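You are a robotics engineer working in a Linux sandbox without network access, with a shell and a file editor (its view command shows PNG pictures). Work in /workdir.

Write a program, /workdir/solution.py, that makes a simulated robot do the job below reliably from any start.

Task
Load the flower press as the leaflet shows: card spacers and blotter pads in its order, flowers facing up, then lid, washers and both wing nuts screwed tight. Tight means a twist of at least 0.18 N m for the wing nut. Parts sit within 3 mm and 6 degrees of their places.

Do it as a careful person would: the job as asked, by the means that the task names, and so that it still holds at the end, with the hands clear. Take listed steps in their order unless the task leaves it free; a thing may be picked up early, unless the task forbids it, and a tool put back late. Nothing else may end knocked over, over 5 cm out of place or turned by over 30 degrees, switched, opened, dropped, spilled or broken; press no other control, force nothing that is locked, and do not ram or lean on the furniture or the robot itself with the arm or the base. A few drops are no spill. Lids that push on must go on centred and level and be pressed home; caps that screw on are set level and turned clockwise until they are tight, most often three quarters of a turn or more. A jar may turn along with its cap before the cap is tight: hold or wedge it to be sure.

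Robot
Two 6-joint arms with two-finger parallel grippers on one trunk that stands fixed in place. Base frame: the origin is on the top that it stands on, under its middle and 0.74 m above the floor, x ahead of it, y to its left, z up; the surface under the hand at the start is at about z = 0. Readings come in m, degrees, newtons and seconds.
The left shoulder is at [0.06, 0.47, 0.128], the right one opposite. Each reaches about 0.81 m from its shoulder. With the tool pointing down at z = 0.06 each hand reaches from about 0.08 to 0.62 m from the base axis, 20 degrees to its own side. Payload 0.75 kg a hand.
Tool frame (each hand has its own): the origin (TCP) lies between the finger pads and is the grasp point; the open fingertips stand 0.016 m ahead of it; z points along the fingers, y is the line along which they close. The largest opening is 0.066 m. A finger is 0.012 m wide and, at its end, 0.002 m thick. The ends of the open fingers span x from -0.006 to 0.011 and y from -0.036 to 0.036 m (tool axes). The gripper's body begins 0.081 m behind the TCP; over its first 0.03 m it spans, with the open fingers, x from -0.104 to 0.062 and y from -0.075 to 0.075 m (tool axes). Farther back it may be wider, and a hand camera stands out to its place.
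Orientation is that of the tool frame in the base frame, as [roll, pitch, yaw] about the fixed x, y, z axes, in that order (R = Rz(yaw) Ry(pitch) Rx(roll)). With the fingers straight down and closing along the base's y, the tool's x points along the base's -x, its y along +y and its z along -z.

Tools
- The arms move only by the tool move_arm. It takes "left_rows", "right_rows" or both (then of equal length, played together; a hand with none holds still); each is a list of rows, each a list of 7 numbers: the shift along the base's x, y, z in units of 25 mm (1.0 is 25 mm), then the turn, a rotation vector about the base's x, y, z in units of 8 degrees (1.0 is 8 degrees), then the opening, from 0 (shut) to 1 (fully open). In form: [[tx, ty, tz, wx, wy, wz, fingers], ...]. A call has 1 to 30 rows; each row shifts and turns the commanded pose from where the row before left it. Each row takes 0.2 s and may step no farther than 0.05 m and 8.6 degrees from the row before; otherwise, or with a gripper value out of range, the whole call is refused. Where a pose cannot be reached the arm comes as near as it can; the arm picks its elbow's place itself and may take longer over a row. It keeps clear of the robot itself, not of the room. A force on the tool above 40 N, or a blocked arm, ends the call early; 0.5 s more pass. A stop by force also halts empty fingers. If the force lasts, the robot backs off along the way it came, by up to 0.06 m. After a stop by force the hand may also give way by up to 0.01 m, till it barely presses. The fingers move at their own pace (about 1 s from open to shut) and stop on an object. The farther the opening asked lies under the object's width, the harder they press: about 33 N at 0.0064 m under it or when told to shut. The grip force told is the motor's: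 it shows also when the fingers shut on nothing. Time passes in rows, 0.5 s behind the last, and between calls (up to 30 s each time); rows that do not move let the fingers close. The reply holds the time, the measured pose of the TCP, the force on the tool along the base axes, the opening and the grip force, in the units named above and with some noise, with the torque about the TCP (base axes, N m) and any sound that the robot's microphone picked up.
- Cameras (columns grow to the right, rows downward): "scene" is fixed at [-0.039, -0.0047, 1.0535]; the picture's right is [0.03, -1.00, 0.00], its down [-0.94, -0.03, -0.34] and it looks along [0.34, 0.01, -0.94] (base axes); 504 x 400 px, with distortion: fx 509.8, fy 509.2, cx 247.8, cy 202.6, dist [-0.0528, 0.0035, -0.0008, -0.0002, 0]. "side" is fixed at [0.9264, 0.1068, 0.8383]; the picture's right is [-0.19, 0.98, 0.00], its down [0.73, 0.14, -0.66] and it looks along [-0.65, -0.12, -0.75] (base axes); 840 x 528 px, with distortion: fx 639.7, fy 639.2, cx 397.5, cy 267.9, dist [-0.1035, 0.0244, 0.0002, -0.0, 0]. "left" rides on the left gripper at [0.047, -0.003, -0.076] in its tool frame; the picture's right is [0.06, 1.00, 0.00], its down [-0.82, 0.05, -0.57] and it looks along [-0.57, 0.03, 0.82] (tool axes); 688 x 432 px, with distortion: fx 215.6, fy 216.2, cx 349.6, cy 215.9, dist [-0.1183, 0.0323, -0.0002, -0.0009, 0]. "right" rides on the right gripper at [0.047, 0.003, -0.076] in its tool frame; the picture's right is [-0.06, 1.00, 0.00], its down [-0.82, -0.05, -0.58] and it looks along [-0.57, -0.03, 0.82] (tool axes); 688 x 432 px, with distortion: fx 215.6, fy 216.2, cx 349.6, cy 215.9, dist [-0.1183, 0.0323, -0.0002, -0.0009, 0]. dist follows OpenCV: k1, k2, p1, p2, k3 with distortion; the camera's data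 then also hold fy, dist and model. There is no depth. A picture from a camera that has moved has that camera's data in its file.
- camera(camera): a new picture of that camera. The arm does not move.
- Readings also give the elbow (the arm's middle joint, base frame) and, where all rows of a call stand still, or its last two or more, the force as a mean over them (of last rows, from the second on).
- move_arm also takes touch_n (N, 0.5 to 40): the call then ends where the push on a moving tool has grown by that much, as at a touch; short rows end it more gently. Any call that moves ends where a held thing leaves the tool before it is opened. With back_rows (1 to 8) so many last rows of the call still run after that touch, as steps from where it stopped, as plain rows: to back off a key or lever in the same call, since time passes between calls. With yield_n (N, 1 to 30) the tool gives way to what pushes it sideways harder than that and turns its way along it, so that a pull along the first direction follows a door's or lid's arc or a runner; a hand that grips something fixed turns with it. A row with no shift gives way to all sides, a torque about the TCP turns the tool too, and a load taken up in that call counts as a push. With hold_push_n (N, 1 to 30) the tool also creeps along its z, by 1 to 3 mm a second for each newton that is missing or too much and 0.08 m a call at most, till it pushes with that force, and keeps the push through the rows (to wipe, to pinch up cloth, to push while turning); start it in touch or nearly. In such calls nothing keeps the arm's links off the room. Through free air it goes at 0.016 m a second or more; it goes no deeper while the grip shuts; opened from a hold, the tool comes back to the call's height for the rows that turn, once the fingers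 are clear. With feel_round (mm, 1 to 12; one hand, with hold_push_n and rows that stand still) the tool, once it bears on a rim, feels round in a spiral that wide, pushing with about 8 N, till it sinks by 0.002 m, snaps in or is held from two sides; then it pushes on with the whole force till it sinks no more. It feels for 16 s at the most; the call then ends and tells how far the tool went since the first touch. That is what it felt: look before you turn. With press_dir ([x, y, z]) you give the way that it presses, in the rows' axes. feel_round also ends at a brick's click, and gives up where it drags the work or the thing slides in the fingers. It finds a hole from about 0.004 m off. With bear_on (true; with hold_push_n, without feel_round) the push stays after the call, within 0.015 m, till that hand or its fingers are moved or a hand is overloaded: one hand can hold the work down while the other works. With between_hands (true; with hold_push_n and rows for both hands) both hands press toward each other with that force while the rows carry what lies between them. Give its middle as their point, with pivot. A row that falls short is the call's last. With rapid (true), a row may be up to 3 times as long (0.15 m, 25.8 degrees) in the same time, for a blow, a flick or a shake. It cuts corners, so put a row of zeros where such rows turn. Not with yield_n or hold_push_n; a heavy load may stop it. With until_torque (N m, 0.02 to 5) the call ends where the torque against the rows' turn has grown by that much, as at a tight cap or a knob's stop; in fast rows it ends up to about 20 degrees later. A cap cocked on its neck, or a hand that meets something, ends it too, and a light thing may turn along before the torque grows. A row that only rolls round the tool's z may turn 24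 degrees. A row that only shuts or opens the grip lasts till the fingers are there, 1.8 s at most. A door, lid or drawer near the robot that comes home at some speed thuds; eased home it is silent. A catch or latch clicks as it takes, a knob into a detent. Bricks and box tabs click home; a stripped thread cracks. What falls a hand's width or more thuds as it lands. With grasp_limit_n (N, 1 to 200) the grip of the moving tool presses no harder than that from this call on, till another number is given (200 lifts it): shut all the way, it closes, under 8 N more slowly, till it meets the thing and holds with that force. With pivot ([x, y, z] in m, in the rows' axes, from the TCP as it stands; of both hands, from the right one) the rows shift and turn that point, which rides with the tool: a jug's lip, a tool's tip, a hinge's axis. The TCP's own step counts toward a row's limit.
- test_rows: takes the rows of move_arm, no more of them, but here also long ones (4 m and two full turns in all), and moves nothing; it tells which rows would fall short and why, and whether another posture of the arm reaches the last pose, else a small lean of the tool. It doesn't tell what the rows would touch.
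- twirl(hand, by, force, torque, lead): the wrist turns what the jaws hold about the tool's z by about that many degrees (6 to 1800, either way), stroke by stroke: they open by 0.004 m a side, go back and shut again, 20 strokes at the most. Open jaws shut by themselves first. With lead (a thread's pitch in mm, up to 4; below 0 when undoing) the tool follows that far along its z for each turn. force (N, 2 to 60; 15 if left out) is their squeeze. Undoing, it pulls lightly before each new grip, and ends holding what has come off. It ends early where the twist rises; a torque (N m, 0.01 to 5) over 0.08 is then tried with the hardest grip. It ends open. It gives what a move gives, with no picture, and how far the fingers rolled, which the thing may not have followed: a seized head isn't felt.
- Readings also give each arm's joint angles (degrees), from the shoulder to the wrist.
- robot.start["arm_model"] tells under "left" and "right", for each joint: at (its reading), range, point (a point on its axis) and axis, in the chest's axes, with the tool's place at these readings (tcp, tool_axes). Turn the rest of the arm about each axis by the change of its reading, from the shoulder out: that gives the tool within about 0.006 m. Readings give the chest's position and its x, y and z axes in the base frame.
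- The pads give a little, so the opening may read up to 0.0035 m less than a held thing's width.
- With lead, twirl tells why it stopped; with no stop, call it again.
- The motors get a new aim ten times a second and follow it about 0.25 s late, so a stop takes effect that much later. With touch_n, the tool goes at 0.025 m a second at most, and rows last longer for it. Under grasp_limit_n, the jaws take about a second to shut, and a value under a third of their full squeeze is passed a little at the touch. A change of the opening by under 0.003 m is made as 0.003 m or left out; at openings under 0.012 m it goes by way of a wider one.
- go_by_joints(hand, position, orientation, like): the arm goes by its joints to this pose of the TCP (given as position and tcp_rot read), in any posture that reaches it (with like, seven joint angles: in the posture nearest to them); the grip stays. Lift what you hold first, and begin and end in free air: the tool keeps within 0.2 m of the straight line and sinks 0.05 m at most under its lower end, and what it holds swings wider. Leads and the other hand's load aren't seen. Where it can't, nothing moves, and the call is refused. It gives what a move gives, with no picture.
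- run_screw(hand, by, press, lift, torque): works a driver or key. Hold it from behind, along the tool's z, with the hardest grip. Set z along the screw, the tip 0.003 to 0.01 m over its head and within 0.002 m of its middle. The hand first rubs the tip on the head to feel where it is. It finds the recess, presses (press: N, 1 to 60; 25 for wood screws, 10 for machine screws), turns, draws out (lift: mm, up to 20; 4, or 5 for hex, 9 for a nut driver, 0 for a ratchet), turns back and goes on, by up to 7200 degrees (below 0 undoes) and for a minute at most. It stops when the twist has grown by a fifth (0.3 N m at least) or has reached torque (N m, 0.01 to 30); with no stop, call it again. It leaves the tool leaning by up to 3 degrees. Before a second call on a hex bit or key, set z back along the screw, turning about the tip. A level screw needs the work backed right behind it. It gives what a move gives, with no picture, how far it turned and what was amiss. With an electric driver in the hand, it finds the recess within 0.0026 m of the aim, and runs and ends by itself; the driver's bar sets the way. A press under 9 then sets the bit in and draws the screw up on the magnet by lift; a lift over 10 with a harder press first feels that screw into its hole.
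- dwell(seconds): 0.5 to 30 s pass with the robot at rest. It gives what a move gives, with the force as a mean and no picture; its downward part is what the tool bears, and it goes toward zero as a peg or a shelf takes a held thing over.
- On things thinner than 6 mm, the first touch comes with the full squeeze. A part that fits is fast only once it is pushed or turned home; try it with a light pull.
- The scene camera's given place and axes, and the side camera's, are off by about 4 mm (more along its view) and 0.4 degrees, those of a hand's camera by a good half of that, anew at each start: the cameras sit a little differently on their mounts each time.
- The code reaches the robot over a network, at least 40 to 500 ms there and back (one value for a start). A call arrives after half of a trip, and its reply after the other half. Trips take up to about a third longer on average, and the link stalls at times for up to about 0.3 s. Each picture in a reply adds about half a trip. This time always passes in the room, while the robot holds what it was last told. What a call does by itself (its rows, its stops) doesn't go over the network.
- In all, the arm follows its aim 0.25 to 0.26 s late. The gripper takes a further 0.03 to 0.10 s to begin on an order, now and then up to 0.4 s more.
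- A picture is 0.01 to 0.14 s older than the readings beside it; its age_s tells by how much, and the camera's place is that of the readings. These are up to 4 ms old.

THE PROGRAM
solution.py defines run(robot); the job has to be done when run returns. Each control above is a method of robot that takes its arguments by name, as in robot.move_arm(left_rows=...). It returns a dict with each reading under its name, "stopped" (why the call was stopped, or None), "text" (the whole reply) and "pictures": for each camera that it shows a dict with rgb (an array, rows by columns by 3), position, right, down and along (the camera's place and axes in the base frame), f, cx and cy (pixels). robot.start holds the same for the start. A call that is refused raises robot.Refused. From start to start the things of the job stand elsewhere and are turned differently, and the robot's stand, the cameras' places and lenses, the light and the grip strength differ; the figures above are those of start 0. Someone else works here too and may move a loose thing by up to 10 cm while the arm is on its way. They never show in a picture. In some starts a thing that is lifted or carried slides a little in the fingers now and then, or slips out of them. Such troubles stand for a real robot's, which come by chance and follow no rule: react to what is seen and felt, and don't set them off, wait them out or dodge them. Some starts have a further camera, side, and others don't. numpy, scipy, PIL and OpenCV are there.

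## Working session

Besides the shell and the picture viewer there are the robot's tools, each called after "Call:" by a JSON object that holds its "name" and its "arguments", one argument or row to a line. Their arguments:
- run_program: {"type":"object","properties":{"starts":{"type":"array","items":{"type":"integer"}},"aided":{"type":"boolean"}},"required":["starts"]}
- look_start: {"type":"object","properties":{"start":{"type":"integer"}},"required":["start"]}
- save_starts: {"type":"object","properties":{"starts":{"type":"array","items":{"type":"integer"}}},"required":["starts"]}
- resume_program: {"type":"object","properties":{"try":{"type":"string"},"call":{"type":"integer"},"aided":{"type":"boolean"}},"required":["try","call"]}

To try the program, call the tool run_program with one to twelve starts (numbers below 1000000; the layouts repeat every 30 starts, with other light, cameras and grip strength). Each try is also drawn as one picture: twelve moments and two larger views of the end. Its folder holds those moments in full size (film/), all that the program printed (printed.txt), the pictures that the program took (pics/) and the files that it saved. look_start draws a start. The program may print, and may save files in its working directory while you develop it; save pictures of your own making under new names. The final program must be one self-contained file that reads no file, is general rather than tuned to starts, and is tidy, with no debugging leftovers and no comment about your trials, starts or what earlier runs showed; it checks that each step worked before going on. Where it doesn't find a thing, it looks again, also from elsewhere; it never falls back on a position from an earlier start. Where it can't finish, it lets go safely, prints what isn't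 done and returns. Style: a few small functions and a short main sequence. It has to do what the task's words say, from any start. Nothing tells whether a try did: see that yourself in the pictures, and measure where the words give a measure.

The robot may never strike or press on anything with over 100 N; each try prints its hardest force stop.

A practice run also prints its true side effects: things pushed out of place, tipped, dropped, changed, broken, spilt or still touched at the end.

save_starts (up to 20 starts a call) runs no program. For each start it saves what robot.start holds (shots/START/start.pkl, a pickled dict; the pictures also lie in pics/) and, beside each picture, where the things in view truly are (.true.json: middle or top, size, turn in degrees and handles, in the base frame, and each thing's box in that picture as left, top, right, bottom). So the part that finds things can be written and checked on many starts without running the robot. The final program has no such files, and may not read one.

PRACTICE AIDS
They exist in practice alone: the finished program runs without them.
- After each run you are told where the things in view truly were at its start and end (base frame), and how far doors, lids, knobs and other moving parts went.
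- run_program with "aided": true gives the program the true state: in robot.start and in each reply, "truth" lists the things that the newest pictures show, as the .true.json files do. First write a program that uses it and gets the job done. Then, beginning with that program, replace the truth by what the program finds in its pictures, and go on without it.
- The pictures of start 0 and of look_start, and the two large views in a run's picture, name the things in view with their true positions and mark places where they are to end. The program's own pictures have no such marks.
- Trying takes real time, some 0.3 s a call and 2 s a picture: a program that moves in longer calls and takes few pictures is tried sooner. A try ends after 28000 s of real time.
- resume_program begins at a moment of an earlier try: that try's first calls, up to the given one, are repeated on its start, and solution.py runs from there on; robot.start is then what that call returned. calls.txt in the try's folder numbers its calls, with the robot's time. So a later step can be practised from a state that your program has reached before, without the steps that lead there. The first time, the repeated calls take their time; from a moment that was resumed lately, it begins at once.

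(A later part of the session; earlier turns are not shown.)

```bash
cd /workdir; cat src/c_see.py
```

```text
# ---------------------------------------------------------------- pictures

def camera_pose(picture):
    axes = np.array([picture["right"], picture["down"], picture["along"]]).T
    return pose(picture["position"], Rotation.from_matrix(axes).as_matrix())


def disc(radius):
    return cv2.getStructuringElement(cv2.MORPH_ELLIPSE, (2 * radius + 1,) * 2)


def log_colour(rgb):
    c = np.log(np.asarray(rgb, np.float32) + 2)
    return np.stack([c[..., 0] - c[..., 1], c[..., 2] - c[..., 1], c[..., 1]], -1)


def linear_colour(colour):
    return np.exp(np.array([colour[0], 0, colour[1]]) + colour[2])


class View:
    """A picture with its lens and the camera's pose."""

    def __init__(self, picture, arm=None):
        self.image = picture["rgb"].astype(np.float32)
        self.size = np.array(self.image.shape[1::-1])
        self.focal = np.array([picture["f"], picture.get("fy", picture["f"])])
        self.middle = np.array([picture["cx"], picture["cy"]])
        self.distortion = np.array(picture.get("dist", np.zeros(5)), float)
        self.arm, self.q = arm, arm.q if arm else None
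        self.pose = arm.camera(arm.q) if arm else camera_pose(picture)
        self.colour = log_colour(cv2.GaussianBlur(self.image, (0, 0), 0.8))
        self.board = self.board_colour() if arm is None or arm.white is None else arm.white
        self.colour -= self.board
        self.fingers = self.finger_mask() if arm else np.zeros(self.image.shape[:2], np.uint8)
        self.hidden = cv2.dilate(self.fingers, disc(4))
        self.seen, self.missed, self.in_hand = {}, [], None

    def board_colour(self):
        """The board's colour under this light: the commonest bluish grey that is not very bright."""
        c = self.colour[::3, ::3].reshape(-1, 3)
        c = c[(c[:, 2] > np.log(48)) & (c[:, 2] < np.log(165)) & (np.abs(c[:, 0] + c[:, 1]) < 0.25)]
        blue = c[:, 1] - c[:, 0]
        bins = np.arange(-0.3, 0.45, 0.02)
        counts = np.convolve(np.histogram(blue, bins)[0], [1, 2, 3, 2, 1], "same")
        peak = bins[np.flatnonzero(counts > 0.35 * counts.max())[-1]]
        return np.median(c[np.abs(blue - peak + 0.02) < 0.07], axis=0)

    def finger_mask(self):
        """The black regions that reach into the picture from its lower part."""
        bright = cv2.GaussianBlur(self.image.max(2), (0, 0), 1.2)
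        limit = 0.52 * np.exp(self.board[2])
        dark = cv2.morphologyEx((bright < limit).astype(np.uint8), cv2.MORPH_OPEN, disc(2))
        dark[:int(0.33 * self.size[1])] = 0
        labels = cv2.connectedComponents(dark)[1]
        return (np.isin(labels, labels[-1]) & (labels > 0)).astype(np.uint8)

    def lens(self, points):
        """Pixels of points given in the camera's frame."""
        u = np.clip(points[..., :2] / np.maximum(points[..., 2:], 1e-3), -5, 5)
        x, y = u[..., :1], u[..., 1:]
        r2 = x * x + y * y
        k1, k2, p1, p2, k3 = self.distortion
        skew = np.concatenate([2 * p1 * x * y + p2 * (r2 + 2 * x * x), p1 * (r2 + 2 * y * y) + 2 * p2 * x * y], -1)
        return (u * (1 + r2 * (k1 + r2 * (k2 + r2 * k3))) + skew) * self.focal + self.middle

    def pixels(self, points):
        return self.lens(carry(inverse(self.pose), points))

    def rays(self, pixels):
        K = np.array([[self.focal[0], 0, self.middle[0]], [0, self.focal[1], self.middle[1]], [0, 0, 1]])
        u = cv2.undistortPointsIter(np.array(pixels, float).reshape(-1, 1, 2), K, self.distortion,
                                    None, None, (3, 40, 1e-8)).reshape(-1, 2)
        return unit(np.c_[u, np.ones(len(u))]) @ self.pose[:3, :3].T

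    @staticmethod
    def sample(layer, pixels, outside=0):
        pixels = pixels.astype(np.float32)
        return cv2.remap(layer, pixels[..., 0], pixels[..., 1], cv2.INTER_LINEAR, borderValue=outside)

    def hide(self, points):
        """Mark what lies behind these points' hull as hidden."""
        mask = np.zeros_like(self.hidden)
        outline = cv2.convexHull(np.clip(self.pixels(points), -3000, 3000).astype(np.int32))
        self.hidden = self.hidden | cv2.dilate(cv2.fillConvexPoly(mask, outline, 1), disc(5))

    def from_above(self, height, step=0.0015):
        """The plane at this height as a map: its points, their colours, and which are in sight."""
        x, y = np.meshgrid(np.arange(0.02, 0.64, step), np.arange(-0.58, 0.58, step), indexing="ij")
        points = np.stack([x, y, np.full_like(x, height)], -1)
        pixels = self.pixels(points)
        steep = unit(self.pose[:3, 3] - points)[..., 2] > 0.5
        return points, self.sample(self.colour, pixels), steep & (self.sample(self.hidden, pixels, 1) == 0)


def classify(colour):
    """The name in PALETTE nearest to each colour."""
    names = np.array(list(PALETTE))
    distances = [(((colour - c) * [1, 1, 0.35]) ** 2).sum(-1) for c in PALETTE.values()]
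    return names[np.argmin(distances, axis=0)]


class Part:
    """A flat part. Its frame lies in the middle of its top face, with y along its length."""

    def __init__(self, kind, where, height=None, anchor=None):
        self.kind, self.pose, self.height, self.anchor = kind, where, height, anchor
        self.thickness = thickness(kind)
        self.colour = {"lid": "wood", "base": "wood", "washer": "white"}.get(kind, kind)
        if kind == "washer":
            edges = [self.circle(0, WASHER_RADIUS, 1, 36), self.circle(0, WASHER_BORE, -1, 12)]
        else:
            edges = [self.rectangle(*(BOARD_SIZE if kind == "board" else PLATE_SIZE))]
        if kind not in ("washer", "board", "base"):
            edges += [self.circle(y, HOLE_RADIUS, -1, 12) for y in (-HOLE_AT, HOLE_AT)]
        self.points, self.normals = (np.concatenate(e) for e in zip(*edges))

    @staticmethod
    def rectangle(width, length):
        spacing = 0.008 if length < 0.5 else 0.015
        points, normals = [], []
        for sign in (-1, 1):
            for y in np.arange(spacing / 2, length, spacing) - length / 2:
                points.append([sign * width / 2, y, 0])
                normals.append(sign * X)
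            for x in np.linspace(-0.42, 0.42, max(9, int(width / spacing))) * width:
                points.append([x, sign * length / 2, 0])
                normals.append(sign * Y)
        return np.array(points), np.array(normals)

    @staticmethod
    def circle(y, radius, outward, count):
        angles = np.arange(count) * 2 * np.pi / count
        ring = np.c_[np.cos(angles), np.sin(angles), np.zeros(count)]
        return radius * ring + y * Y, outward * ring


class Sighting:
    """A part's pose in the camera's frame, fitted to the edges near a first guess."""

    FLOOR = np.diag(np.r_[[1e-4] * 3, [1e-3] * 3] ** 2)

    def __init__(self, view, part, guess, spread, reaches=(8, 5, 3, 2)):
        self.part, self.relative, self.matched, self.in_sight = part, guess, 0.0, 0.0
        change, prior = np.zeros(7), np.r_[spread, 0.25] ** -2.0
        for reach in reaches:
            found = self.seek(view, reach)
            if found is None:
                return
            for _ in range(4):
                errors, slopes = self.errors(view, *found[:3])
                errors = errors + change[6]
                weights = found[3] / (1 + (errors / (0.2 * reach)) ** 2) / 0.35 ** 2
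                H = slopes.T @ (slopes * weights[:, None]) + np.diag(prior)
                change -= np.linalg.solve(H, slopes.T @ (weights * errors) + change * prior)
                self.relative = guess @ twist(change[:6])
        H = H[:6, :6] - np.diag(prior[:6]) - np.outer(H[:6, 6], H[6, :6]) / H[6, 6]
        self.information = np.linalg.solve(np.eye(6) + H @ self.FLOOR, H)
        self.matched = self.judge(view, errors, found[3])

    def seek(self, view, reach):
        """The edge points in sight, the pixels where they are found, the normals there, and weights."""
        part, relative = self.part, self.relative
        points, normals = carry(relative, part.points), part.normals @ relative[:3, :3].T
        pixels = view.lens(points)
        along = unit(view.lens(points + 1e-4 * np.cross(relative[:3, 2], normals)) - pixels)
        across = np.c_[along[:, 1], -along[:, 0]]
        across *= np.sign(((view.lens(points + 1e-4 * normals) - pixels) * across).sum(1))[:, None]
        steps = np.arange(-reach - 1.5, reach + 1.51, 0.5)
        lines = pixels[:, None] + steps[:, None] * across[:, None]
        steep = -unit(points) @ relative[:3, 2] > 0.4
        clear = (view.sample(view.hidden, lines, 1).max(1) == 0) & (points[:, 2] > 0.03) & steep
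        self.clear, self.in_sight = clear, clear.mean()
        if clear.sum() < 10:
            return None
        profile = view.sample(view.image, lines[clear]) / linear_colour(view.board)
        foreign = np.linalg.norm(profile - linear_colour(PALETTE[part.colour]), axis=2)
        fall = np.linalg.norm(profile[:, 1:-3] - profile[:, 3:-1], axis=2)
        steps = steps[2:-2]
        score = fall * (foreign[:, 4:] > foreign[:, :-4]) * (1 - 0.3 * (steps / reach) ** 2)
        best = np.clip(score.argmax(1), 1, len(steps) - 2)
        a, b, c = (fall[np.arange(len(best)), best + i] for i in (-1, 0, 1))
        offset = steps[best] + 0.5 * np.clip(0.5 * (a - c) / np.minimum(a - 2 * b + c, -1e-6), -1, 1)
        wall = ((view.lens(points - part.thickness * relative[:3, 2]) - pixels) * across).sum(1)[clear]
        self.sharp = wall < 0.3
        weights = (score.max(1) > 0.06) * np.where(self.sharp, 1, 0.03)
        return part.points[clear], pixels[clear] + offset[:, None] * across[clear], across[clear], weights

    def errors(self, view, points, pixels, across):
        """The edges' distances (pixels) from the model, with their slopes for a twist and for blur."""
        points = carry(self.relative, points)
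        here = view.lens(points)
        slopes = np.stack([((view.lens(points + 1e-5 * e) - here) * across).sum(1) / 1e-5 for e in np.eye(3)], 1)
        slopes = np.c_[slopes, np.cross(points, slopes)] @ adjoint(self.relative)
        return ((here - pixels) * across).sum(1), np.c_[slopes, np.ones(len(points))]

    def judge(self, view, errors, weights):
        """The least of the shares that match: of the colour, the edges along it and those across it."""
        part = self.part
        inner = carry(self.relative, part.points - 0.003 * part.normals)[self.clear]
        hues = view.sample(view.colour, view.lens(inner)[None])[0] - PALETTE[part.colour]
        shares = [np.mean(np.linalg.norm(hues * [1, 1, 0.2], axis=1) < 0.19), 3 * self.in_sight]
        matches = (np.abs(errors) < 0.8) & (weights > 0)
        for axis in (0, 1):
            these = self.sharp & (np.abs(part.normals[self.clear, axis]) > 0.7)
            shares.append(matches[these].sum() / max(these.sum(), 6))
        return min(shares)


class StudSighting(Sighting):
    """The studs' middle lines, as they stand out from what is behind them."""

    def seek(self, view, reach):
        found, steps = [], np.arange(-0.008, 0.00801, 0.00025)
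        for y in (-HOLE_AT, HOLE_AT):
            axis = np.array([[0, y, z] for z in np.arange(-0.001, -self.part.thickness, -0.001)])
            points = carry(self.relative, axis)
            sideways = np.cross(self.relative[:3, 2], unit(points[0]))
            slant, sideways = np.linalg.norm(sideways), unit(sideways)
            lines = view.lens(points[:, None] + steps[:, None] * sideways)
            strip = view.sample(view.colour, lines) * [1, 1, 0.35]
            sides = strip[:, :7].mean(1), strip[:, -7:].mean(1)
            clear = view.sample(view.hidden, lines, 1).max(1) == 0
            clear &= (np.linalg.norm(sides[0] - sides[1], axis=1) < 0.07) & (points[:, 2] > 0.03)
            clear &= (axis[:, 2] + self.part.thickness) * slant > 0.0035
            if clear.sum() < 4 or np.linalg.norm(points[0]) > 0.22:
                continue
            apart = np.linalg.norm(strip - (sides[0] + sides[1])[:, None] / 2, axis=2)[clear]
            cover = np.clip(apart / (0.8 * np.median(apart[:, np.abs(steps) < 0.003], axis=1)[:, None] + 0.02), 0, 1)
            profile = cover.mean(0)
            boxes = np.convolve(profile - 0.5, np.ones(25), "same") * (np.abs(steps) < 0.003)
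            inside = np.abs(steps - steps[boxes.argmax()]) < 0.0026
            near = np.abs(steps - steps[boxes.argmax()]) < 0.0045
            if profile[inside].mean() > 0.75 and profile[~near].mean() < 0.3:
                mass = np.clip((profile - 0.25) / 0.4, 0, 1) * near
                middle = np.flatnonzero(clear)[clear.sum() // 2]
                pixel = view.lens(points[middle] + steps @ mass / mass.sum() * sideways)
                along = unit(view.lens(points[middle] + 1e-4 * self.relative[:3, 2]) - view.lens(points[middle]))
                found.append((axis[middle], pixel, [along[1], -along[0]], 1.0))
        return [np.array(column) for column in zip(*found)] or None

    def judge(self, view, errors, weights):
        return 1.0


def plate_guesses(view, corners):
    """Poses in the camera's frame of a plate that shows these corners, given as points on their rays."""
    rays = carry(inverse(view.pose), corners)
    outline = np.array([[1, 1, 0], [-1, 1, 0], [-1, -1, 0], [1, -1, 0]]) * np.r_[PLATE_SIZE, 0] / 2
    if np.cross(corners[1] - corners[0], corners[2] - corners[1])[2] < 0:
        rays = rays[::-1]
    if np.linalg.norm(corners[1] - corners[0]) > np.linalg.norm(corners[2] - corners[1]):
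        rays = np.roll(rays, 1, 0)
    _, turns, shifts, _ = cv2.solvePnPGeneric(outline, rays[:, :2] / rays[:, 2:], np.eye(3), None,
                                              flags=cv2.SOLVEPNP_IPPE)
    return [twist(np.r_[shift.ravel(), rotation.ravel()]) for rotation, shift in zip(turns, shifts)]


def find_parts(view):
    """For each patch of a part's colour, guesses at what lies there: (kind, pose of the top face)."""
    step, patches = 0.0015, []
    points, colour, visible = view.from_above(BASE_TOP, step)
    names = classify(colour)
    names[~visible | (colour[..., 2] < -0.6)] = "board"
    for name in ("card", "pink", "blue", "yellow", "green", "wood", "white"):
        mask = names == name if name != "white" else np.isin(names, ("white", "table")) & (colour[..., 2] > 0.25)
        mask = cv2.morphologyEx(mask.astype(np.uint8), cv2.MORPH_OPEN, disc(1))
        if name != "white":
            cv2.drawContours(mask, cv2.findContours(mask, cv2.RETR_EXTERNAL, cv2.CHAIN_APPROX_SIMPLE)[0], -1, 1, -1)
        mask = cv2.morphologyEx(cv2.morphologyEx(mask, cv2.MORPH_CLOSE, disc(3)), cv2.MORPH_OPEN, disc(4))
        for contour in cv2.findContours(mask, cv2.RETR_EXTERNAL, cv2.CHAIN_APPROX_NONE)[0]:
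            box = cv2.boxPoints(cv2.minAreaRect(contour))[:, ::-1] * step + points[0, 0, :2]
            short, long = sorted([box[1] - box[0], box[2] - box[1]], key=np.linalg.norm)
            width, length = np.linalg.norm(short), np.linalg.norm(long)
            inside = cv2.drawContours(np.zeros_like(mask), [contour], -1, 1, -1)
            middle = np.r_[box.mean(0), BASE_TOP]
            if name == "white":
                around = (cv2.dilate(inside, disc(9)) > cv2.dilate(inside, disc(4))) & visible
                if 0.016 < width and length < 0.034 and np.mean(colour[around][:, 2] < 0.25) > 0.4:
                    patches.append([("washer", pose(middle))])
            elif 0.022 < width < 0.11 and 0.11 < length < 0.3:
                printed = np.mean(colour[inside > 0][:, 0] < -0.2) > 0.03
                kind = name if name != "wood" else "lid" if printed else "base"
                guesses = level_guesses(view, kind, middle, short, long)
                hull = cv2.approxPolyN(cv2.convexHull(contour), 4, ensure_convex=True).reshape(-1, 2)
                if len(hull) == 4 and kind != "base":
                    corners = np.c_[hull[:, ::-1] * step + points[0, 0, :2], np.full(4, BASE_TOP)]
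                    guesses += [view.pose @ T for T in plate_guesses(view, corners)]
                patches.append([(kind, T) for T in guesses])
    return patches


def level_guesses(view, kind, middle, short, long):
    """Poses of a plate on the rack that shares the middle or a corner with a patch."""
    spare = [(np.linalg.norm(side) - size) / 2 for side, size in zip((short, long), PLATE_SIZE)]
    shifts = [[0.0] if abs(s) < 0.004 else [-s, s] for s in spare]
    eye, top = view.pose[:3, 3], stored_height(kind)
    places = [middle + np.r_[a * unit(short) + b * unit(long), 0] for a in shifts[0] for b in shifts[1]]
    return [pose(p + (eye - p) * (top - BASE_TOP) / (eye[2] - BASE_TOP)) @ turn(Z, wrap(heading(long) - 90, 180))
            for p in places]
```

```bash
cd /workdir; cat src/d_world.py
```

```text
# ---------------------------------------------------------------- the world

def apart(part, other):
    return np.linalg.norm(part.pose[:2, 3] - other.pose[:2, 3])


def sight_patch(view, guesses):
    """The first of the guesses that the edges bear out."""
    spread = np.r_[0.006, 0.006, 0.012, 0.07, 0.1, 0.06]
    for kind, T in guesses:
        if T[0, 0] < 0:
            T = T @ turn(Z, 180)
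        seen = Sighting(view, Part(kind, T, stored_height(kind)), inverse(view.pose) @ T, spread, (8, 5, 3, 2, 2))
        if seen.matched > 0.82:
            seen.part.pose = view.pose @ seen.relative
            return seen


class World:
    """The parts' places and the arms' calibration, adjusted together to all sightings."""

    JITTER = np.r_[[2e-4] * 3, [6e-4] * 3]
    PLAY = np.array([7e-4, 7e-4, 0.008])

    def __init__(self, robot):
        self.robot = robot
        self.arms = [Arm(robot, "left"), Arm(robot, "right")]
        self.marks = []     # each part in each place where it has been seen
        self.present = []   # those that are still there and not covered
        self.stack = []     # what has been put on the studs
        self.studs, self.shots = None, []
        self.middle = np.array([0.31, 0.0, 0.0])
        self.adjust(1)

    def of_kind(self, kind):
        return [part for part in self.present if part.kind == kind]

    def loose(self, kind):
        return [part for part in self.of_kind(kind) if part not in self.stack]

    def add(self, part):
        self.marks.append(part)
        self.present.append(part)
        self.covariance = block_diag(self.covariance, np.diag(np.r_[[0.0015] * 3, [0.01] * 3] ** 2))
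        return part

    def forget(self, part):
        self.present = [other for other in self.present if other is not part]

    def columns(self, thing):
        """Where an arm's or a part's values lie among all unknowns."""
        size = len(Arm.SIGMA)
        if thing in self.arms:
            return size * self.arms.index(thing) + np.arange(size)
        return 2 * size + 6 * self.marks.index(thing) + np.arange(6)

    def slopes(self, arm, camera, moves, part):
        """How the part's pose in the camera changes with the unknowns, and with a jitter of the camera."""
        A = np.zeros((6, 2 * len(Arm.SIGMA) + 6 * len(self.marks)))
        back = -adjoint(inverse(part.pose))
        A[:, self.columns(arm)], A[:, self.columns(part)] = back @ moves, np.eye(6)
        return A, back @ adjoint(camera)

    def priors(self):
        """Normal equations for what is known beforehand: small errors, level parts, their heights."""
        sigma = np.r_[np.tile(Arm.SIGMA, 2), np.tile([0.05] * 3 + [0.3] * 3, len(self.marks))]
        H, g = np.diag(sigma ** -2.0), np.zeros(len(sigma))
        for arm in self.arms:
            g[self.columns(arm)] = arm.calibration / Arm.SIGMA ** 2
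        for part in self.marks:
            if part.height is not None:
                up, at = part.pose[2, :3], self.columns(part)
                A = np.zeros((3, 6))
                A[0, :3], A[1:, 3:] = up, np.cross(np.eye(3), up)[:2]
                scale = np.array([3e-4, 4e-3, 4e-3])
                errors = np.r_[part.pose[2, 3] - part.height, up[:2]] / scale
                A, weight = A / scale[:, None], 1 / (1 + errors @ errors / 30)
                H[np.ix_(at, at)] += weight * A.T @ A
                g[at] += weight * A.T @ errors
            if part.anchor:
                at = np.r_[self.columns(part), self.columns(part.anchor)]
                A = np.hstack([np.eye(6), -np.eye(6)])[[0, 1, 5]] / self.PLAY[:, None]
                H[np.ix_(at, at)] += A.T @ A
                g[at] += A.T @ (untwist(inverse(part.anchor.pose) @ part.pose)[[0, 1, 5]] / self.PLAY)
        return H, g

    def adjust(self, rounds=2):
        """Least squares over all pictures so far."""
        for _ in range(rounds):
            H, g = self.priors()
            for arm, q, sightings in self.shots:
                camera, moves = arm.camera(q), arm.camera_slopes(q)
                own, cross, pull = np.diag(self.JITTER ** -2.0), np.zeros((6, len(g))), np.zeros(6)
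                for seen in sightings:
                    A, B = self.slopes(arm, camera, moves, seen.part)
                    error = untwist(inverse(camera @ seen.relative) @ seen.part.pose)
                    W = seen.information / (1 + seen.misfit / 30)
                    at = np.flatnonzero(A.any(0))
                    H[np.ix_(at, at)] += A[:, at].T @ W @ A[:, at]
                    g += A.T @ (W @ error)
                    own, cross, pull = own + B.T @ W @ B, cross + B.T @ W @ A, pull + B.T @ W @ error
                    seen.last = A, B, error
                H -= cross.T @ np.linalg.solve(own, cross)
                g -= cross.T @ np.linalg.solve(own, pull)
                for seen in sightings:
                    seen.last += (own, cross, pull)
            self.covariance = np.linalg.inv(H)
            step = -self.covariance @ g
            for arm in self.arms:
                arm.calibration = arm.calibration + step[self.columns(arm)]
            for part in self.marks:
                part.pose = part.pose @ twist(step[self.columns(part)])
            for seen in (seen for shot in self.shots for seen in shot[2]):
                A, B, error, own, cross, pull = seen.last
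                error = error + A @ step - B @ np.linalg.solve(own, pull + cross @ step)
                seen.misfit, seen.last = error @ seen.information @ error, None

    def doubt(self, view, part):
        """The covariance of the part's pose in this view."""
        A, B = self.slopes(view.arm, view.pose, view.arm.camera_slopes(view.q), part)
        return A @ self.covariance @ A.T + (B * self.JITTER ** 2) @ B.T

    def surprise(self, view, seen, part):
        """How ill a sighting fits the part's known place, as a chi-square."""
        error, H = untwist(inverse(view.pose @ seen.relative) @ part.pose), seen.information
        return error @ np.linalg.solve(np.eye(6) + H @ self.doubt(view, part), H @ error)

    def take_in(self, view, sightings):
        """Add sightings to the newest shot and adjust everything."""
        for seen in sightings:
            seen.misfit = 0.0
            view.seen[seen.part] = seen
        if sightings:
            self.shots[-1][2].extend(sightings)
            self.adjust()
            view.pose = view.arm.camera(view.q)

    def track(self, view):
        """Sight the known parts where they are expected."""
        sightings = []
        for part in self.present:
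            if part not in view.seen:
                doubt = np.sqrt(np.diag(self.doubt(view, part)))
                spread = doubt + np.r_[[0.001] * 3, [0.005] * 3]
                reaches = (8, 5, 3, 2) if doubt[:2].max() > 0.001 else (4, 2, 2)
                guess = inverse(view.pose) @ part.pose
                if part.kind == "studs":
                    seen = StudSighting(view, part, guess, spread, (8,))
                else:
                    seen = Sighting(view, part, guess, spread, reaches)
                if seen.matched > 0.7 and self.surprise(view, seen, part) < 60:
                    sightings.append(seen)
                elif seen.in_sight > 0.6:
                    view.missed.append(part)
        self.take_in(view, sightings)

    def discover(self, view):
        """Sight the parts wherever they lie; one of a kind goes first, for it cannot be mistaken."""
        candidates = [sight_patch(view, guesses) for guesses in find_parts(view)]
        for seen in sorted(filter(None, candidates), key=lambda s: STOCK[s.part.kind]):
            new = seen.part
            if any(part.kind == new.kind and apart(part, new) < 0.015
                   for part in [*view.seen, *self.stack]) or (new.kind == "base" and self.stack):
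                continue
            near = 0.12 if STOCK[new.kind] == 1 else 0.025
            new.pose = view.pose @ seen.relative
            known = [part for part in self.loose(new.kind) if part not in view.seen and apart(part, new) < near]
            fitting = min(known, key=lambda part: self.surprise(view, seen, part), default=None)
            if fitting and self.surprise(view, seen, fitting) < 150:
                seen.part = fitting
            else:
                self.make_room(view, new)
                self.add(new)
            self.take_in(view, [seen])

    def make_room(self, view, new):
        """Forget the part that the new one must be, if it was moved."""
        known = [part for part in self.loose(new.kind) if part not in view.seen]
        nearest = min(known, key=lambda part: apart(part, new), default=None)
        if nearest and (STOCK[new.kind] == 1 or apart(nearest, new) < 0.03):
            self.forget(nearest)

    def look(self, arm, search=False):
        """Take a picture with this arm's camera and learn from it."""
        arm.rest()
        view = View(self.robot.camera(camera=arm.name)["pictures"][arm.name], arm)
        self.shots.append((arm, arm.q, []))
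        if arm.held:
            view.in_hand = arm.held.measure(view)
        if search:
            self.discover(view)
        self.track(view)
        return view
```

```bash
cd /workdir; cat src/e_plates.py src/f_nutsee.py src/g_nuts.py
```

```text
# ---------------------------------------------------------------- finding things

def park(arm):
    """Lift the hand and take it over its own side of the board."""
    T = arm.tool()
    rise = [shifted(T, (TRAVEL - T[2, 3]) * Z)] if T[2, 3] < TRAVEL - 0.02 else []
    arm.go(*rise, downward([0.27, 0.36 * arm.side, 0.20], 45 * arm.side, 10), speed=0.22)


def take_turn(world, arm):
    """Get the other hand out of the way."""
    for other in world.arms:
        if other is not arm and other.tool()[1, 3] * other.side < 0.28:
            park(other)


def survey(world, arm, lookouts):
    """Look over the arm's half of the board from several places."""
    take_turn(world, arm)
    for x, y, z, yaw, tilt in lookouts:
        arm.go(downward(world.middle + [x, y * arm.side, z], yaw * arm.side, tilt), speed=0.22)
        world.look(arm, search=True)
        for base in world.of_kind("base"):
            world.middle = base.pose[:3, 3] * [1, 1, 0]


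def nearest_arm(world, point):
    return min(world.arms, key=lambda arm: np.linalg.norm(arm.points[0, :2] - point[:2]))


# ---------------------------------------------------------------- plates and washers

class Held:
    """A part between the fingers, with its pose in the camera's frame."""

    def __init__(self, arm, part):
        self.arm, self.part = arm, Part(part.kind, None)
        self.relative, self.bottom = inverse(arm.camera()) @ part.pose, -part.thickness

    def frame(self):
        return self.arm.mount() @ self.relative

    def pose(self):
        return self.arm.camera() @ self.relative

    def measure(self, view):
        """Find the part anew, also if it has slid or swung; whether it was found."""
        spread = np.r_[[0.003] * 3, [0.08, 0.03, 0.03]]
        slips = [np.zeros(6)] + [np.r_[0, y, 0, swing, 0, 0] for y in (0, -0.007, 0.007) for swing in (0, -0.15, 0.15)]
        best = None
        for slip in slips:
            seen = Sighting(view, self.part, self.relative @ twist(slip), spread, (10, 6, 3, 2, 2))
            if seen.matched > 0.65 and (best is None or seen.matched > best.matched):
                best = seen
                if best.matched > 0.9:
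                    break
        if best:
            self.relative = best.relative
        self.seen = best
        corners = np.r_[self.part.points, self.part.points - self.part.thickness * Z]
        view.hide(carry(view.pose @ self.relative, corners))
        return best is not None


def plate_grasp(arm, part, target):
    """The tool's pose on a plate, leaning as little as the reach allows."""
    yaw = wrap(heading(part.pose[:3, 0]), 180) + 90 * arm.side
    middle = carry(part.pose, [0, 0, 0.002 - part.thickness])
    for tilt in (20, 26, 32):
        T = downward(middle, yaw, tilt)
        T = shifted(T, 0.008 * unit(T[:3, 0] * [1, 1, 0])) @ inverse(pad(0.007))
        if arm.solve(shifted(T, (TRAVEL + 0.005 - T[2, 3]) * Z)) is not None:
            return T
    raise Failed(f"the {part.kind} is out of reach")


def pick(world, arm, part, grasp, width):
    """Take a part where it lies; False if it is not there or did not stay in the fingers."""
    take_turn(world, arm)
    travel(arm, shifted(grasp(), 0.05 * Z), opening=min(FULL_OPENING, width + 0.018))
    if part not in world.look(arm).seen:
        return False
    arm.go(shifted(grasp(), 0.014 * Z), speed=0.08)
    if part not in world.look(arm).seen:
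        return False
    arm.settle(grasp(), within=(0.0015, 0.001, 1.0))
    arm.grip(0.0, grasp_limit_n=SQUEEZE)
    arm.rest()
    log("gripped", part.kind, arm.width, arm.squeeze, gap(grasp(), arm.tool()) * 1e3)
    arm.held = Held(arm, part)
    world.forget(part)
    arm.go(shifted(arm.tool(), 0.02 * Z), speed=0.06, learn=0)
    return abs(arm.width - width) < 0.006


def travel(arm, goal, **options):
    """Go to goal by way of a height that clears the studs."""
    T, way = arm.tool(), []
    if np.linalg.norm(T[:2, 3] - goal[:2, 3]) > 0.02:
        way = [shifted(P, (TRAVEL - P[2, 3]) * Z) for P in (T, goal) if P[2, 3] < TRAVEL - 0.005]
    arm.go(*way, goal, **options)


def thread(world, arm, place, clearance):
    """Lower the held part over the studs to place(), the pose that its top face is to have."""
    held = arm.held

    def above(height):
        T = place()
        T[2, 3] = height + held.part.thickness
        return T

    travel(arm, shifted(above(STUD_TOP + 0.02), [-0.055, 0.02 * arm.side, 0]) @ inverse(held.frame()))
    world.look(arm)
    arm.go(above(STUD_TOP + 0.015) @ inverse(held.frame()), speed=0.1)
    for attempt in range(5):
        view = world.look(arm)
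        if not view.in_hand:
            return False
        log("studs", untwist(inverse(world.stack[0].pose) @ world.studs.pose) * 1e3)
        log("held", untwist(held.frame()) * 1e3, held.seen.matched)
        arm.go(above(STUD_TOP + 0.009) @ inverse(held.frame()), speed=0.05)
        ok = arm.settle(above(STUD_TOP + 0.003), held.frame(), within=(clearance, 0.0018, 0.5), tries=8)
        log("aligned", ok, gap(above(STUD_TOP + 0.003), held.pose()) * 1e3)
        arm.go(above(STUD_TOP - 0.007) @ inverse(held.frame()), speed=0.025, learn=0)
        if not world.look(arm).in_hand:
            return False
        ends = carry(held.pose(), held.part.points)[:, 2] - held.part.thickness
        log("entered", gap(above(STUD_TOP - 0.007), held.pose()) * 1e3)
        if ends.max() < STUD_TOP - 0.003:
            stop = arm.go(shifted(place(), 0.007 * Z) @ inverse(held.frame()), speed=0.05, learn=0)
            log("down", stop, gap(place(), held.pose()) * 1e3, arm.force)
            return True
        arm.go(above(STUD_TOP + 0.015) @ inverse(held.frame()), speed=0.05)
    return False


def let_go(arm, opening):
    arm.grip(opening)
    arm.held = None
    arm.go(shifted(arm.tool(), 0.012 * Z), shifted(arm.tool(), (TRAVEL - arm.tool()[2, 3]) * Z), speed=0.1, learn=0)


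def renew_studs(world, anchor, height):
    """The base has play in its holders, so the studs are measured anew after each touch."""
    world.forget(world.studs)
    world.studs = world.add(Part("studs", shifted(anchor.pose, (STUD_TOP - anchor.pose[2, 3]) * Z), STUD_TOP, anchor))
    world.studs.thickness = STUD_TOP - height


def stack_plate(world, kind):
    height = world.stack[-1].height + thickness(kind)
    part = min(world.loose(kind), key=lambda p: -p.pose[1, 3] * world.last_side)
    arm = nearest_arm(world, part.pose[:3, 3])
    world.last_side = arm.side

    def place():
        return pose([*world.studs.pose[:2, 3], height]) @ turn(Z, heading(world.studs.pose[:3, 0]))

    if not pick(world, arm, part, lambda: plate_grasp(arm, part, place()), PLATE_SIZE[0]):
        raise Failed("pick")
    if not thread(world, arm, place, 0.0007):
        raise Failed("thread")
    let_go(arm, FULL_OPENING)
    world.forget(world.stack[-1])
    renew_studs(world, world.studs, height)
    world.stack.append(world.add(Part(kind, place(), height, world.studs)))
    view = world.look(arm)
    log("placed", kind, world.stack[-1] in view.seen, gap(world.stack[-1].pose, place()) * 1e3)
    log("studs", untwist(inverse(world.stack[0].pose) @ world.studs.pose) * 1e3)

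# ---------------------------------------------------------------- wing nuts in pictures

def nut_pieces():
    """The corners of the hub and of both wings. The frame lies in the hub's base, x along the wings."""
    hub = np.vstack([Part.circle(0, radius, 1, 14)[0] + height * Z for radius, height in HUB])
    wing = np.array([[x, y, z] for x, z in WING for y in (-WING_HALF, WING_HALF)])
    return [hub, wing, wing * [-1, 1, 1]]


NUT_PIECES = nut_pieces()


def brass(colour):
    """How surely each colour is that of brass."""
    return np.clip((-colour[..., 1] - 0.55) / 0.25, 0, 1) * (colour[..., 0] > 0.08) * (colour[..., 2] > -2.0)


class Silhouette:
    """The brass in a picture round a place, to be compared with a nut's outline."""

    def __init__(self, view, place, radius=0.028):
        self.view = view
        middle, distance = view.pixels(place), np.linalg.norm(view.pose[:3, 3] - place)
        self.scale = view.focal[0] / distance * 0.001
        steps = np.arange(-radius, radius, 0.001) * 1000 * self.scale
        grid = np.stack(np.meshgrid(steps, steps), -1) + middle
        seen = view.sample(cv2.GaussianBlur(brass(view.colour), (0, 0), 0.4 * self.scale), grid)
        keep = view.sample(view.hidden, grid, 1) == 0
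        keep &= np.linalg.norm(grid - middle, axis=2) < radius * 1000 * self.scale
        self.grid, self.seen = grid[keep].astype(np.float32), seen[keep]

    def drawn(self, T, blur=0.35):
        distance = np.full(len(self.grid), 1e3, np.float32)
        for piece in NUT_PIECES:
            hull = cv2.convexHull(self.view.pixels(carry(T, piece)).astype(np.float32))[:, 0]
            normals = unit((np.roll(hull, -1, 0) - hull)[:, ::-1] * np.float32([1, -1]))
            distance = np.minimum(distance, (self.grid @ normals.T - (hull * normals).sum(1)).max(1))
        return 0.5 - 0.5 * np.tanh(distance / (2 * blur * self.scale))

    def overlap(self, T):
        drawn = self.drawn(T)
        return np.minimum(drawn, self.seen).sum() / max(np.maximum(drawn, self.seen).sum(), 30)


def fit_nut(silhouettes, guess, spread, blurs=(1.0, 0.35)):
    """The nut's pose near guess; spread tells how far its middle may shift and turn, in the base's axes."""
    middle = carry(guess, NUT_MIDDLE)

    def moved(x):
        return pose(middle) @ twist(x * spread) @ pose(-middle) @ guess

    def errors(x, blur):
        return np.concatenate([x] + [(s.drawn(moved(x), blur) - s.seen) / 0.6 for s in silhouettes])

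    x = np.zeros(6)
    for blur in blurs:
        x = least_squares(lambda y: errors(y - 10, blur), x + 10, diff_step=0.003, max_nfev=8, xtol=1e-3).x - 10
    return moved(x), np.mean([s.overlap(moved(x)) for s in silhouettes])


def resting_nut(place, yaw, tilt, roll):
    """A nut with its middle over place, lying on the level of place."""
    T = turn(Z, yaw) @ turn(X, tilt) @ turn(Z, roll)
    lowest = carry(T, np.vstack(NUT_PIECES))[:, 2].min()
    return shifted(T, place - np.r_[carry(T, NUT_MIDDLE)[:2], lowest])

# ---------------------------------------------------------------- washers

def stud(world, side):
    return carry(world.studs.pose, [0, side * HOLE_AT, 0])


def set_on_stud(world, arm, side, depth):
    """Bring the held washer or nut down on a stud till it has sunk by depth; whether it did."""
    held = arm.held

    def goal(height, offset=(0, 0)):
        T = held.pose()
        T = pose(T[:3, 3]) @ twist(np.r_[0, 0, 0, np.cross(T[:3, 2], Z)]) @ pose(rotation=T[:3, :3])
        T[:3, 3] = np.r_[stud(world, side)[:2] + offset, height - held.bottom]
        return T @ inverse(held.frame())

    def error():
        return np.r_[stud(world, side)[:2], STUD_TOP] - carry(held.pose(), held.bottom * Z)

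    travel(arm, shifted(goal(STUD_TOP + 0.015), [-0.025, 0, 0]))
    world.look(arm)
    arm.go(goal(STUD_TOP + 0.012), speed=0.05)
    if not world.look(arm).in_hand:
        return False
    log("held", untwist(held.frame()) * 1e3, "studs", untwist(inverse(world.stack[0].pose) @ world.studs.pose) * 1e3)
    hover, touch = goal(STUD_TOP + 0.003), goal(STUD_TOP - depth - 0.001)
    for _ in range(5):
        arm.peck(hover)
        log("hover", error() * 1e3)
        if np.linalg.norm(error()[:2]) < 0.0007 and abs(error()[2] + 0.003) < 0.0015:
            break
    for attempt in range(12):
        offset = 0.0008 * (attempt > 2) * np.array([np.cos(2.4 * attempt), np.sin(2.4 * attempt), 0])
        if attempt == 0:
            arm.go(touch, speed=0.012, learn=0)
        else:
            arm.peck(shifted(touch, offset), rise=depth + 0.006, touching=True)
        log("peck", error() * 1e3, arm.force)
        if error()[2] > depth - 0.001:
            return True
    return False


def stack_washer(world, side):
    arm = world.arms[side < 0]
    part = min(world.loose("washer"), key=lambda p: -p.pose[1, 3] * side)

    def grasp():
        return downward(carry(part.pose, [0, 0, -0.002]), 90 * side, 15) @ inverse(pad(0.005))

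    if not pick(world, arm, part, grasp, 2 * WASHER_RADIUS):
        raise Failed("pick washer")
    if not set_on_stud(world, arm, side, 0.004):
        raise Failed("set washer")
    height = world.stack[len(ORDER)].height + THICKNESS["washer"]
    arm.go(shifted(arm.tool(), (height + 0.005 - arm.held.pose()[2, 3]) * Z), speed=0.02, learn=0)
    let_go(arm, 0.04)
    renew_studs(world, world.studs, height)
    washer = world.add(Part("washer", pose([*stud(world, side)[:2], height]), height))
    world.stack.append(washer)
    log("placed washer", washer in world.look(arm).seen, (washer.pose[:3, 3] - stud(world, side)) * 1e3)
```

```bash
cd /workdir; cat build.py dev/common.py dev/t1.py dev/t4.py an/load.py an/nutpics.py; cat runs/013_start2/log.txt
```

```text
import sys, glob, base64, re
s = "".join(open(f).read() for f in sorted(glob.glob("/workdir/src/*.py")))
if len(sys.argv) > 1:
    s += open("/workdir/dev/common.py").read() + "\n" + open(sys.argv[1]).read()
if len(sys.argv) > 2:
    s += "\nSTATE = %r\nSTATE_N = %s\n" % (base64.b64encode(open(sys.argv[2], "rb").read()).decode(), re.findall(r"(\d+)\.pkl", sys.argv[2])[0])
compile(s, "solution.py", "exec")
open("/workdir/solution.py", "w").write(s)

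# ---- development only
import pickle, time, base64, zlib, traceback
np.set_printoptions(precision=2, suppress=True, linewidth=200)
NOW = {"t": 0.0, "truth": {}, "n": 0}
def log(*a):
    NOW.setdefault("log", []).append(" ".join(map(str, ["[%d %.0f]" % (NOW["n"], NOW["t"]), *[("%.4g" % x if isinstance(x, float) else x) for x in a]])))
class Spy:
    def __init__(self, robot):
        self.robot, self.start, self.Refused, self.calls = robot, robot.start, robot.Refused, []
        NOW["truth"] = robot.start.get("truth")
    def __getattr__(self, name):
        def call(**k):
            r = getattr(self.robot, name)(**k)
            NOW["n"] += 1
            NOW["t"] = r.get("time", NOW["t"])
            if r.get("truth"): NOW["truth"] = r["truth"]
            if r["stopped"]: log("STOP", name, r["stopped"])
            for key in r:
                if "sound" in key or "heard" in key: log("SOUND", r[key])
            NOW["reply"] = r
            self.calls.append((name, k, {a: b for a, b in r.items() if a != "pictures"}))
            return r
        return call
def truth(name):
    return [t for t in NOW["truth"] or [] if t["name"] == name]
def compare(world):
    out = []
    for p in world.present:
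        c = carry(p.pose, [0, 0, -p.thickness / 2])
        ts = [t for t in NOW["all"] if t["name"] != "flower press board"]
        t = min(ts, key=lambda t: np.linalg.norm(np.array(t["centre"][:2]) - c[:2]))
        out.append("%s%s" % (p.kind[:2], np.round((c - t["centre"]) * 1e3, 1)[:2]))
    log(len(out), " ".join(out))
def checkpoint(world, name):
    robots = world.robot
    world.robot = None
    for a in world.arms: a.robot = None
    classes = lambda o: o
    try:
        open("state_%s_%d.pkl" % (name, NOW["n"]), "wb").write(zlib.compress(pickle.dumps(flatten(world))))
    finally:
        world.robot = robots
        for a in world.arms: a.robot = robots
def flatten(o, memo=None):
    memo = {} if memo is None else memo
    if type(o).__module__ not in ("builtins", "numpy") and hasattr(o, "__dict__") and not isinstance(o, np.ndarray):
        if id(o) not in memo:
            memo[id(o)] = d = {"__c": type(o).__name__}
            d.update({k: flatten(v, memo) for k, v in o.__dict__.items() if k not in ("found", "residuals", "covariance")})
        return memo[id(o)]
    if isinstance(o, (list, tuple)): return type(o)(flatten(x, memo) for x in o)
    return o
def inflate(o, memo=None):
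    memo = {} if memo is None else memo
    if isinstance(o, dict) and "__c" in o:
        if id(o) not in memo:
            c = globals()[o["__c"]]
            memo[id(o)] = x = c.__new__(c)
            x.__dict__.update({k: inflate(v, memo) for k, v in o.items() if k != "__c"})
        return memo[id(o)]
    if isinstance(o, (list, tuple)): return type(o)(inflate(x, memo) for x in o)
    return o
def restore(robot):
    world = inflate(pickle.loads(zlib.decompress(base64.b64decode(STATE))))
    world.robot = robot
    for a in world.arms: a.robot = robot
    world.adjust(1)
    NOW["n"] = STATE_N
    return world
_look = World.look
def look(self, arm, search=False, **k):
    t = time.process_time()
    view = _look(self, arm, search, **k)
    NOW.setdefault("views", []).append((NOW["n"], arm.name, view.q, view.pose, view.board))
    if VERBOSE: log("look", arm.name, " ".join("%s:%.2f/%.0f" % (p.kind[:2], s.matched, s.misfit) for p, s in view.seen.items()), "missed", [p.kind for p in view.missed], "%.1fs" % (time.process_time() - t))
    return view
World.look = look
VERBOSE = True
def run(robot):
    robot = Spy(robot)
    NOW["all"] = NOW["truth"]
    try:
        main(robot)
    except Exception:
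        log(traceback.format_exc()); print(traceback.format_exc().splitlines()[-1])
    open("log.txt", "w").write("\n".join(NOW["log"]) + "\n")
    pickle.dump((robot.calls, NOW.get("views"), {k: v for k, v in robot.start.items() if k != "pictures"}), open("calls.pkl", "wb"))
def main(robot):
    world = World(robot)
    for arm in world.arms:
        arm.resync()
    for arm in world.arms:
        survey(world, arm, LOOKOUTS)
    compare(world)
    world.stack = world.of_kind("base"); world.stack[0].height = BASE_TOP
    world.last_side = -1
    renew_studs(world, world.stack[0], BASE_TOP)
    checkpoint(world, "survey")
    global VERBOSE
    VERBOSE = False
    for kind in ORDER:
        if not world.loose(kind):
            for arm in world.arms: survey(world, arm, [(0.14, 0.29, 0.13, 90, 25)])
            compare(world)
        stack_plate(world, kind)
        checkpoint(world, kind)
def main(robot):
    world = restore(robot)
    h = BASE_TOP
    for p in world.stack:
        h += thickness(p.kind) if p.kind != "base" else 0
        p.height = h
    world.studs.thickness = STUD_TOP - h
    world.adjust(3)
    for side in (-1, 1):
        stack_washer(world, side)
    checkpoint(world, "washers")
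import pickle,sys,glob,json,zlib
from PIL import Image
exec(open('/workdir/solution.py').read())
def picture(f):
    d=json.load(open(f[:-4]+'.json')); d['rgb']=np.array(Image.open(f).convert('RGB')); return d
def load_state(f):
    w=inflate(pickle.loads(zlib.decompress(open(f,'rb').read()))); w.adjust(1); return w
def load_views(run,w):
    calls,views,start=pickle.load(open(run+'/calls.pkl','rb'))
    files=[f for f in sorted(glob.glob(run+'/pics/*.png')) if not f.split('/')[-1].startswith('000') and ('left' in f or 'right' in f)]
    files=files[-len(views):]
    for f,(n,name,q,P,b) in zip(files,views):
        a=[a for a in w.arms if a.name==name][0]; a.q=q
        v=View(picture(f),a); v.file=f; v.n=n
        yield v
def cut(v,c,half,scale,draw=()):
    M=np.array([[scale,0,(half-c[0])*scale],[0,scale,(half-c[1])*scale]],float)
    im=cv2.warpAffine(v.image.astype(np.uint8),M,(2*half*scale,)*2,flags=cv2.INTER_CUBIC)
    for pts,col in draw:
        for p in np.reshape(pts,(-1,2)): cv2.circle(im,tuple(np.round(M@np.r_[p,1]).astype(int).tolist()),1,col,-1)
    cv2.putText(im,v.file.split('/')[-1][:5] if hasattr(v,'file') else '',(2,10),0,.35,(255,255,0))
    return im
def sheet(ims,cols,out):
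    ims=ims+[np.zeros_like(ims[0])]*(-len(ims)%cols)
    Image.fromarray(np.vstack([np.hstack(ims[i:i+cols]) for i in range(0,len(ims),cols)])).save(out)
exec(open('/workdir/an/load.py').read())
import re
def nut_views(run):
    w=load_state(glob.glob(run+'/state_end*')[0])
    L={int(m[1]):np.array([float(x) for x in m[2].split()]) for m in re.finditer(r'\[(\d+) \d+\] NUT \[(.*?)\]',open(run+'/log.txt').read())}
    calls,views,start=pickle.load(open(run+'/calls.pkl','rb'))
    T={}
    for t in [t for t in start['truth']]+[t for c in calls for t in c[2].get('truth') or []]:
        if t['name']=='wing nut': T[tuple(t['centre'])]=t
    for v in load_views(run,w):
        if v.n in L:
            t=min(T.values(),key=lambda t:np.linalg.norm(t['centre'][:2]-L[v.n][:2]))
            b=[t for t in start['truth'] if t['name']=='press base'][0]['centre']
            off=np.r_[w.of_kind('base')[0].pose[:2,3]-b[:2],0]
            yield w,v,t,np.array(t['centre'])+off
if __name__=='__main__':
    ims=[]
    for run in sys.argv[1:]:
        for w,v,t,c in nut_views(run):
            d=np.linalg.norm(v.pose[:3,3]-c)
            if d<.14: ims.append(cut(v,v.pixels(c),44,3))
    print(len(ims)); sheet(ims[:20],5,'v/a.png')
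[340 544] look right wa:0.88/0 missed [] 1.0s
[343 549] look right wa:1.00/3 missed [] 1.0s
[346 555] gripped washer 0.0208 32.6 [ 1.48 -0.24  0.45 -2.95 -1.99 -2.42]
[350 561] look right  missed [] 0.1s
[353 564] look right  missed [] 0.2s
[353 564] held [   3.35    0.36    9.84  962.13 2627.13  340.27] studs [-0.71 -0.9  59.37 -0.26 -0.4  -1.63]
[354 568] hover [-1.27 -0.35 -3.88]
[355 571] hover [-0.92 -1.24 -3.97]
[356 574] hover [-0.61  0.31 -3.74]
[357 576] peck [ 0.08 -0.09  4.78] [1.  0.4 0.9]
[362 582] look right li:0.76/8 wa:0.91/2 missed [] 0.6s
[362 582] placed washer True [ 1.23  0.69 -9.69]
[366 591] look left wa:1.00/1 missed [] 0.5s
[369 595] look left wa:0.95/2 missed [] 0.5s
[372 601] gripped washer 0.0208 33 [ 0.05 -0.51  2.34 -1.29 -0.79 -2.1 ]
[376 606] look left  missed [] 0.3s
[379 610] look left  missed [] 0.2s
[379 610] held [    4.37     0.48     8.34 -2244.5   1781.1   -389.19] studs [-0.79 -1.05 59.38 -0.16 -0.38 -2.16]
[380 614] hover [-0.12  0.31 -2.87]
[381 616] peck [-1.2   0.96  1.21] [-1.5  2.5  6.3]
[382 619] peck [-0.3   0.22  4.31] [-0.6 -0.4  1.1]
[387 625] look left li:0.73/14 wa:1.00/10 missed [] 1.0s
[387 625] placed washer True [ 0.48 -0.06 -9.59]
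```

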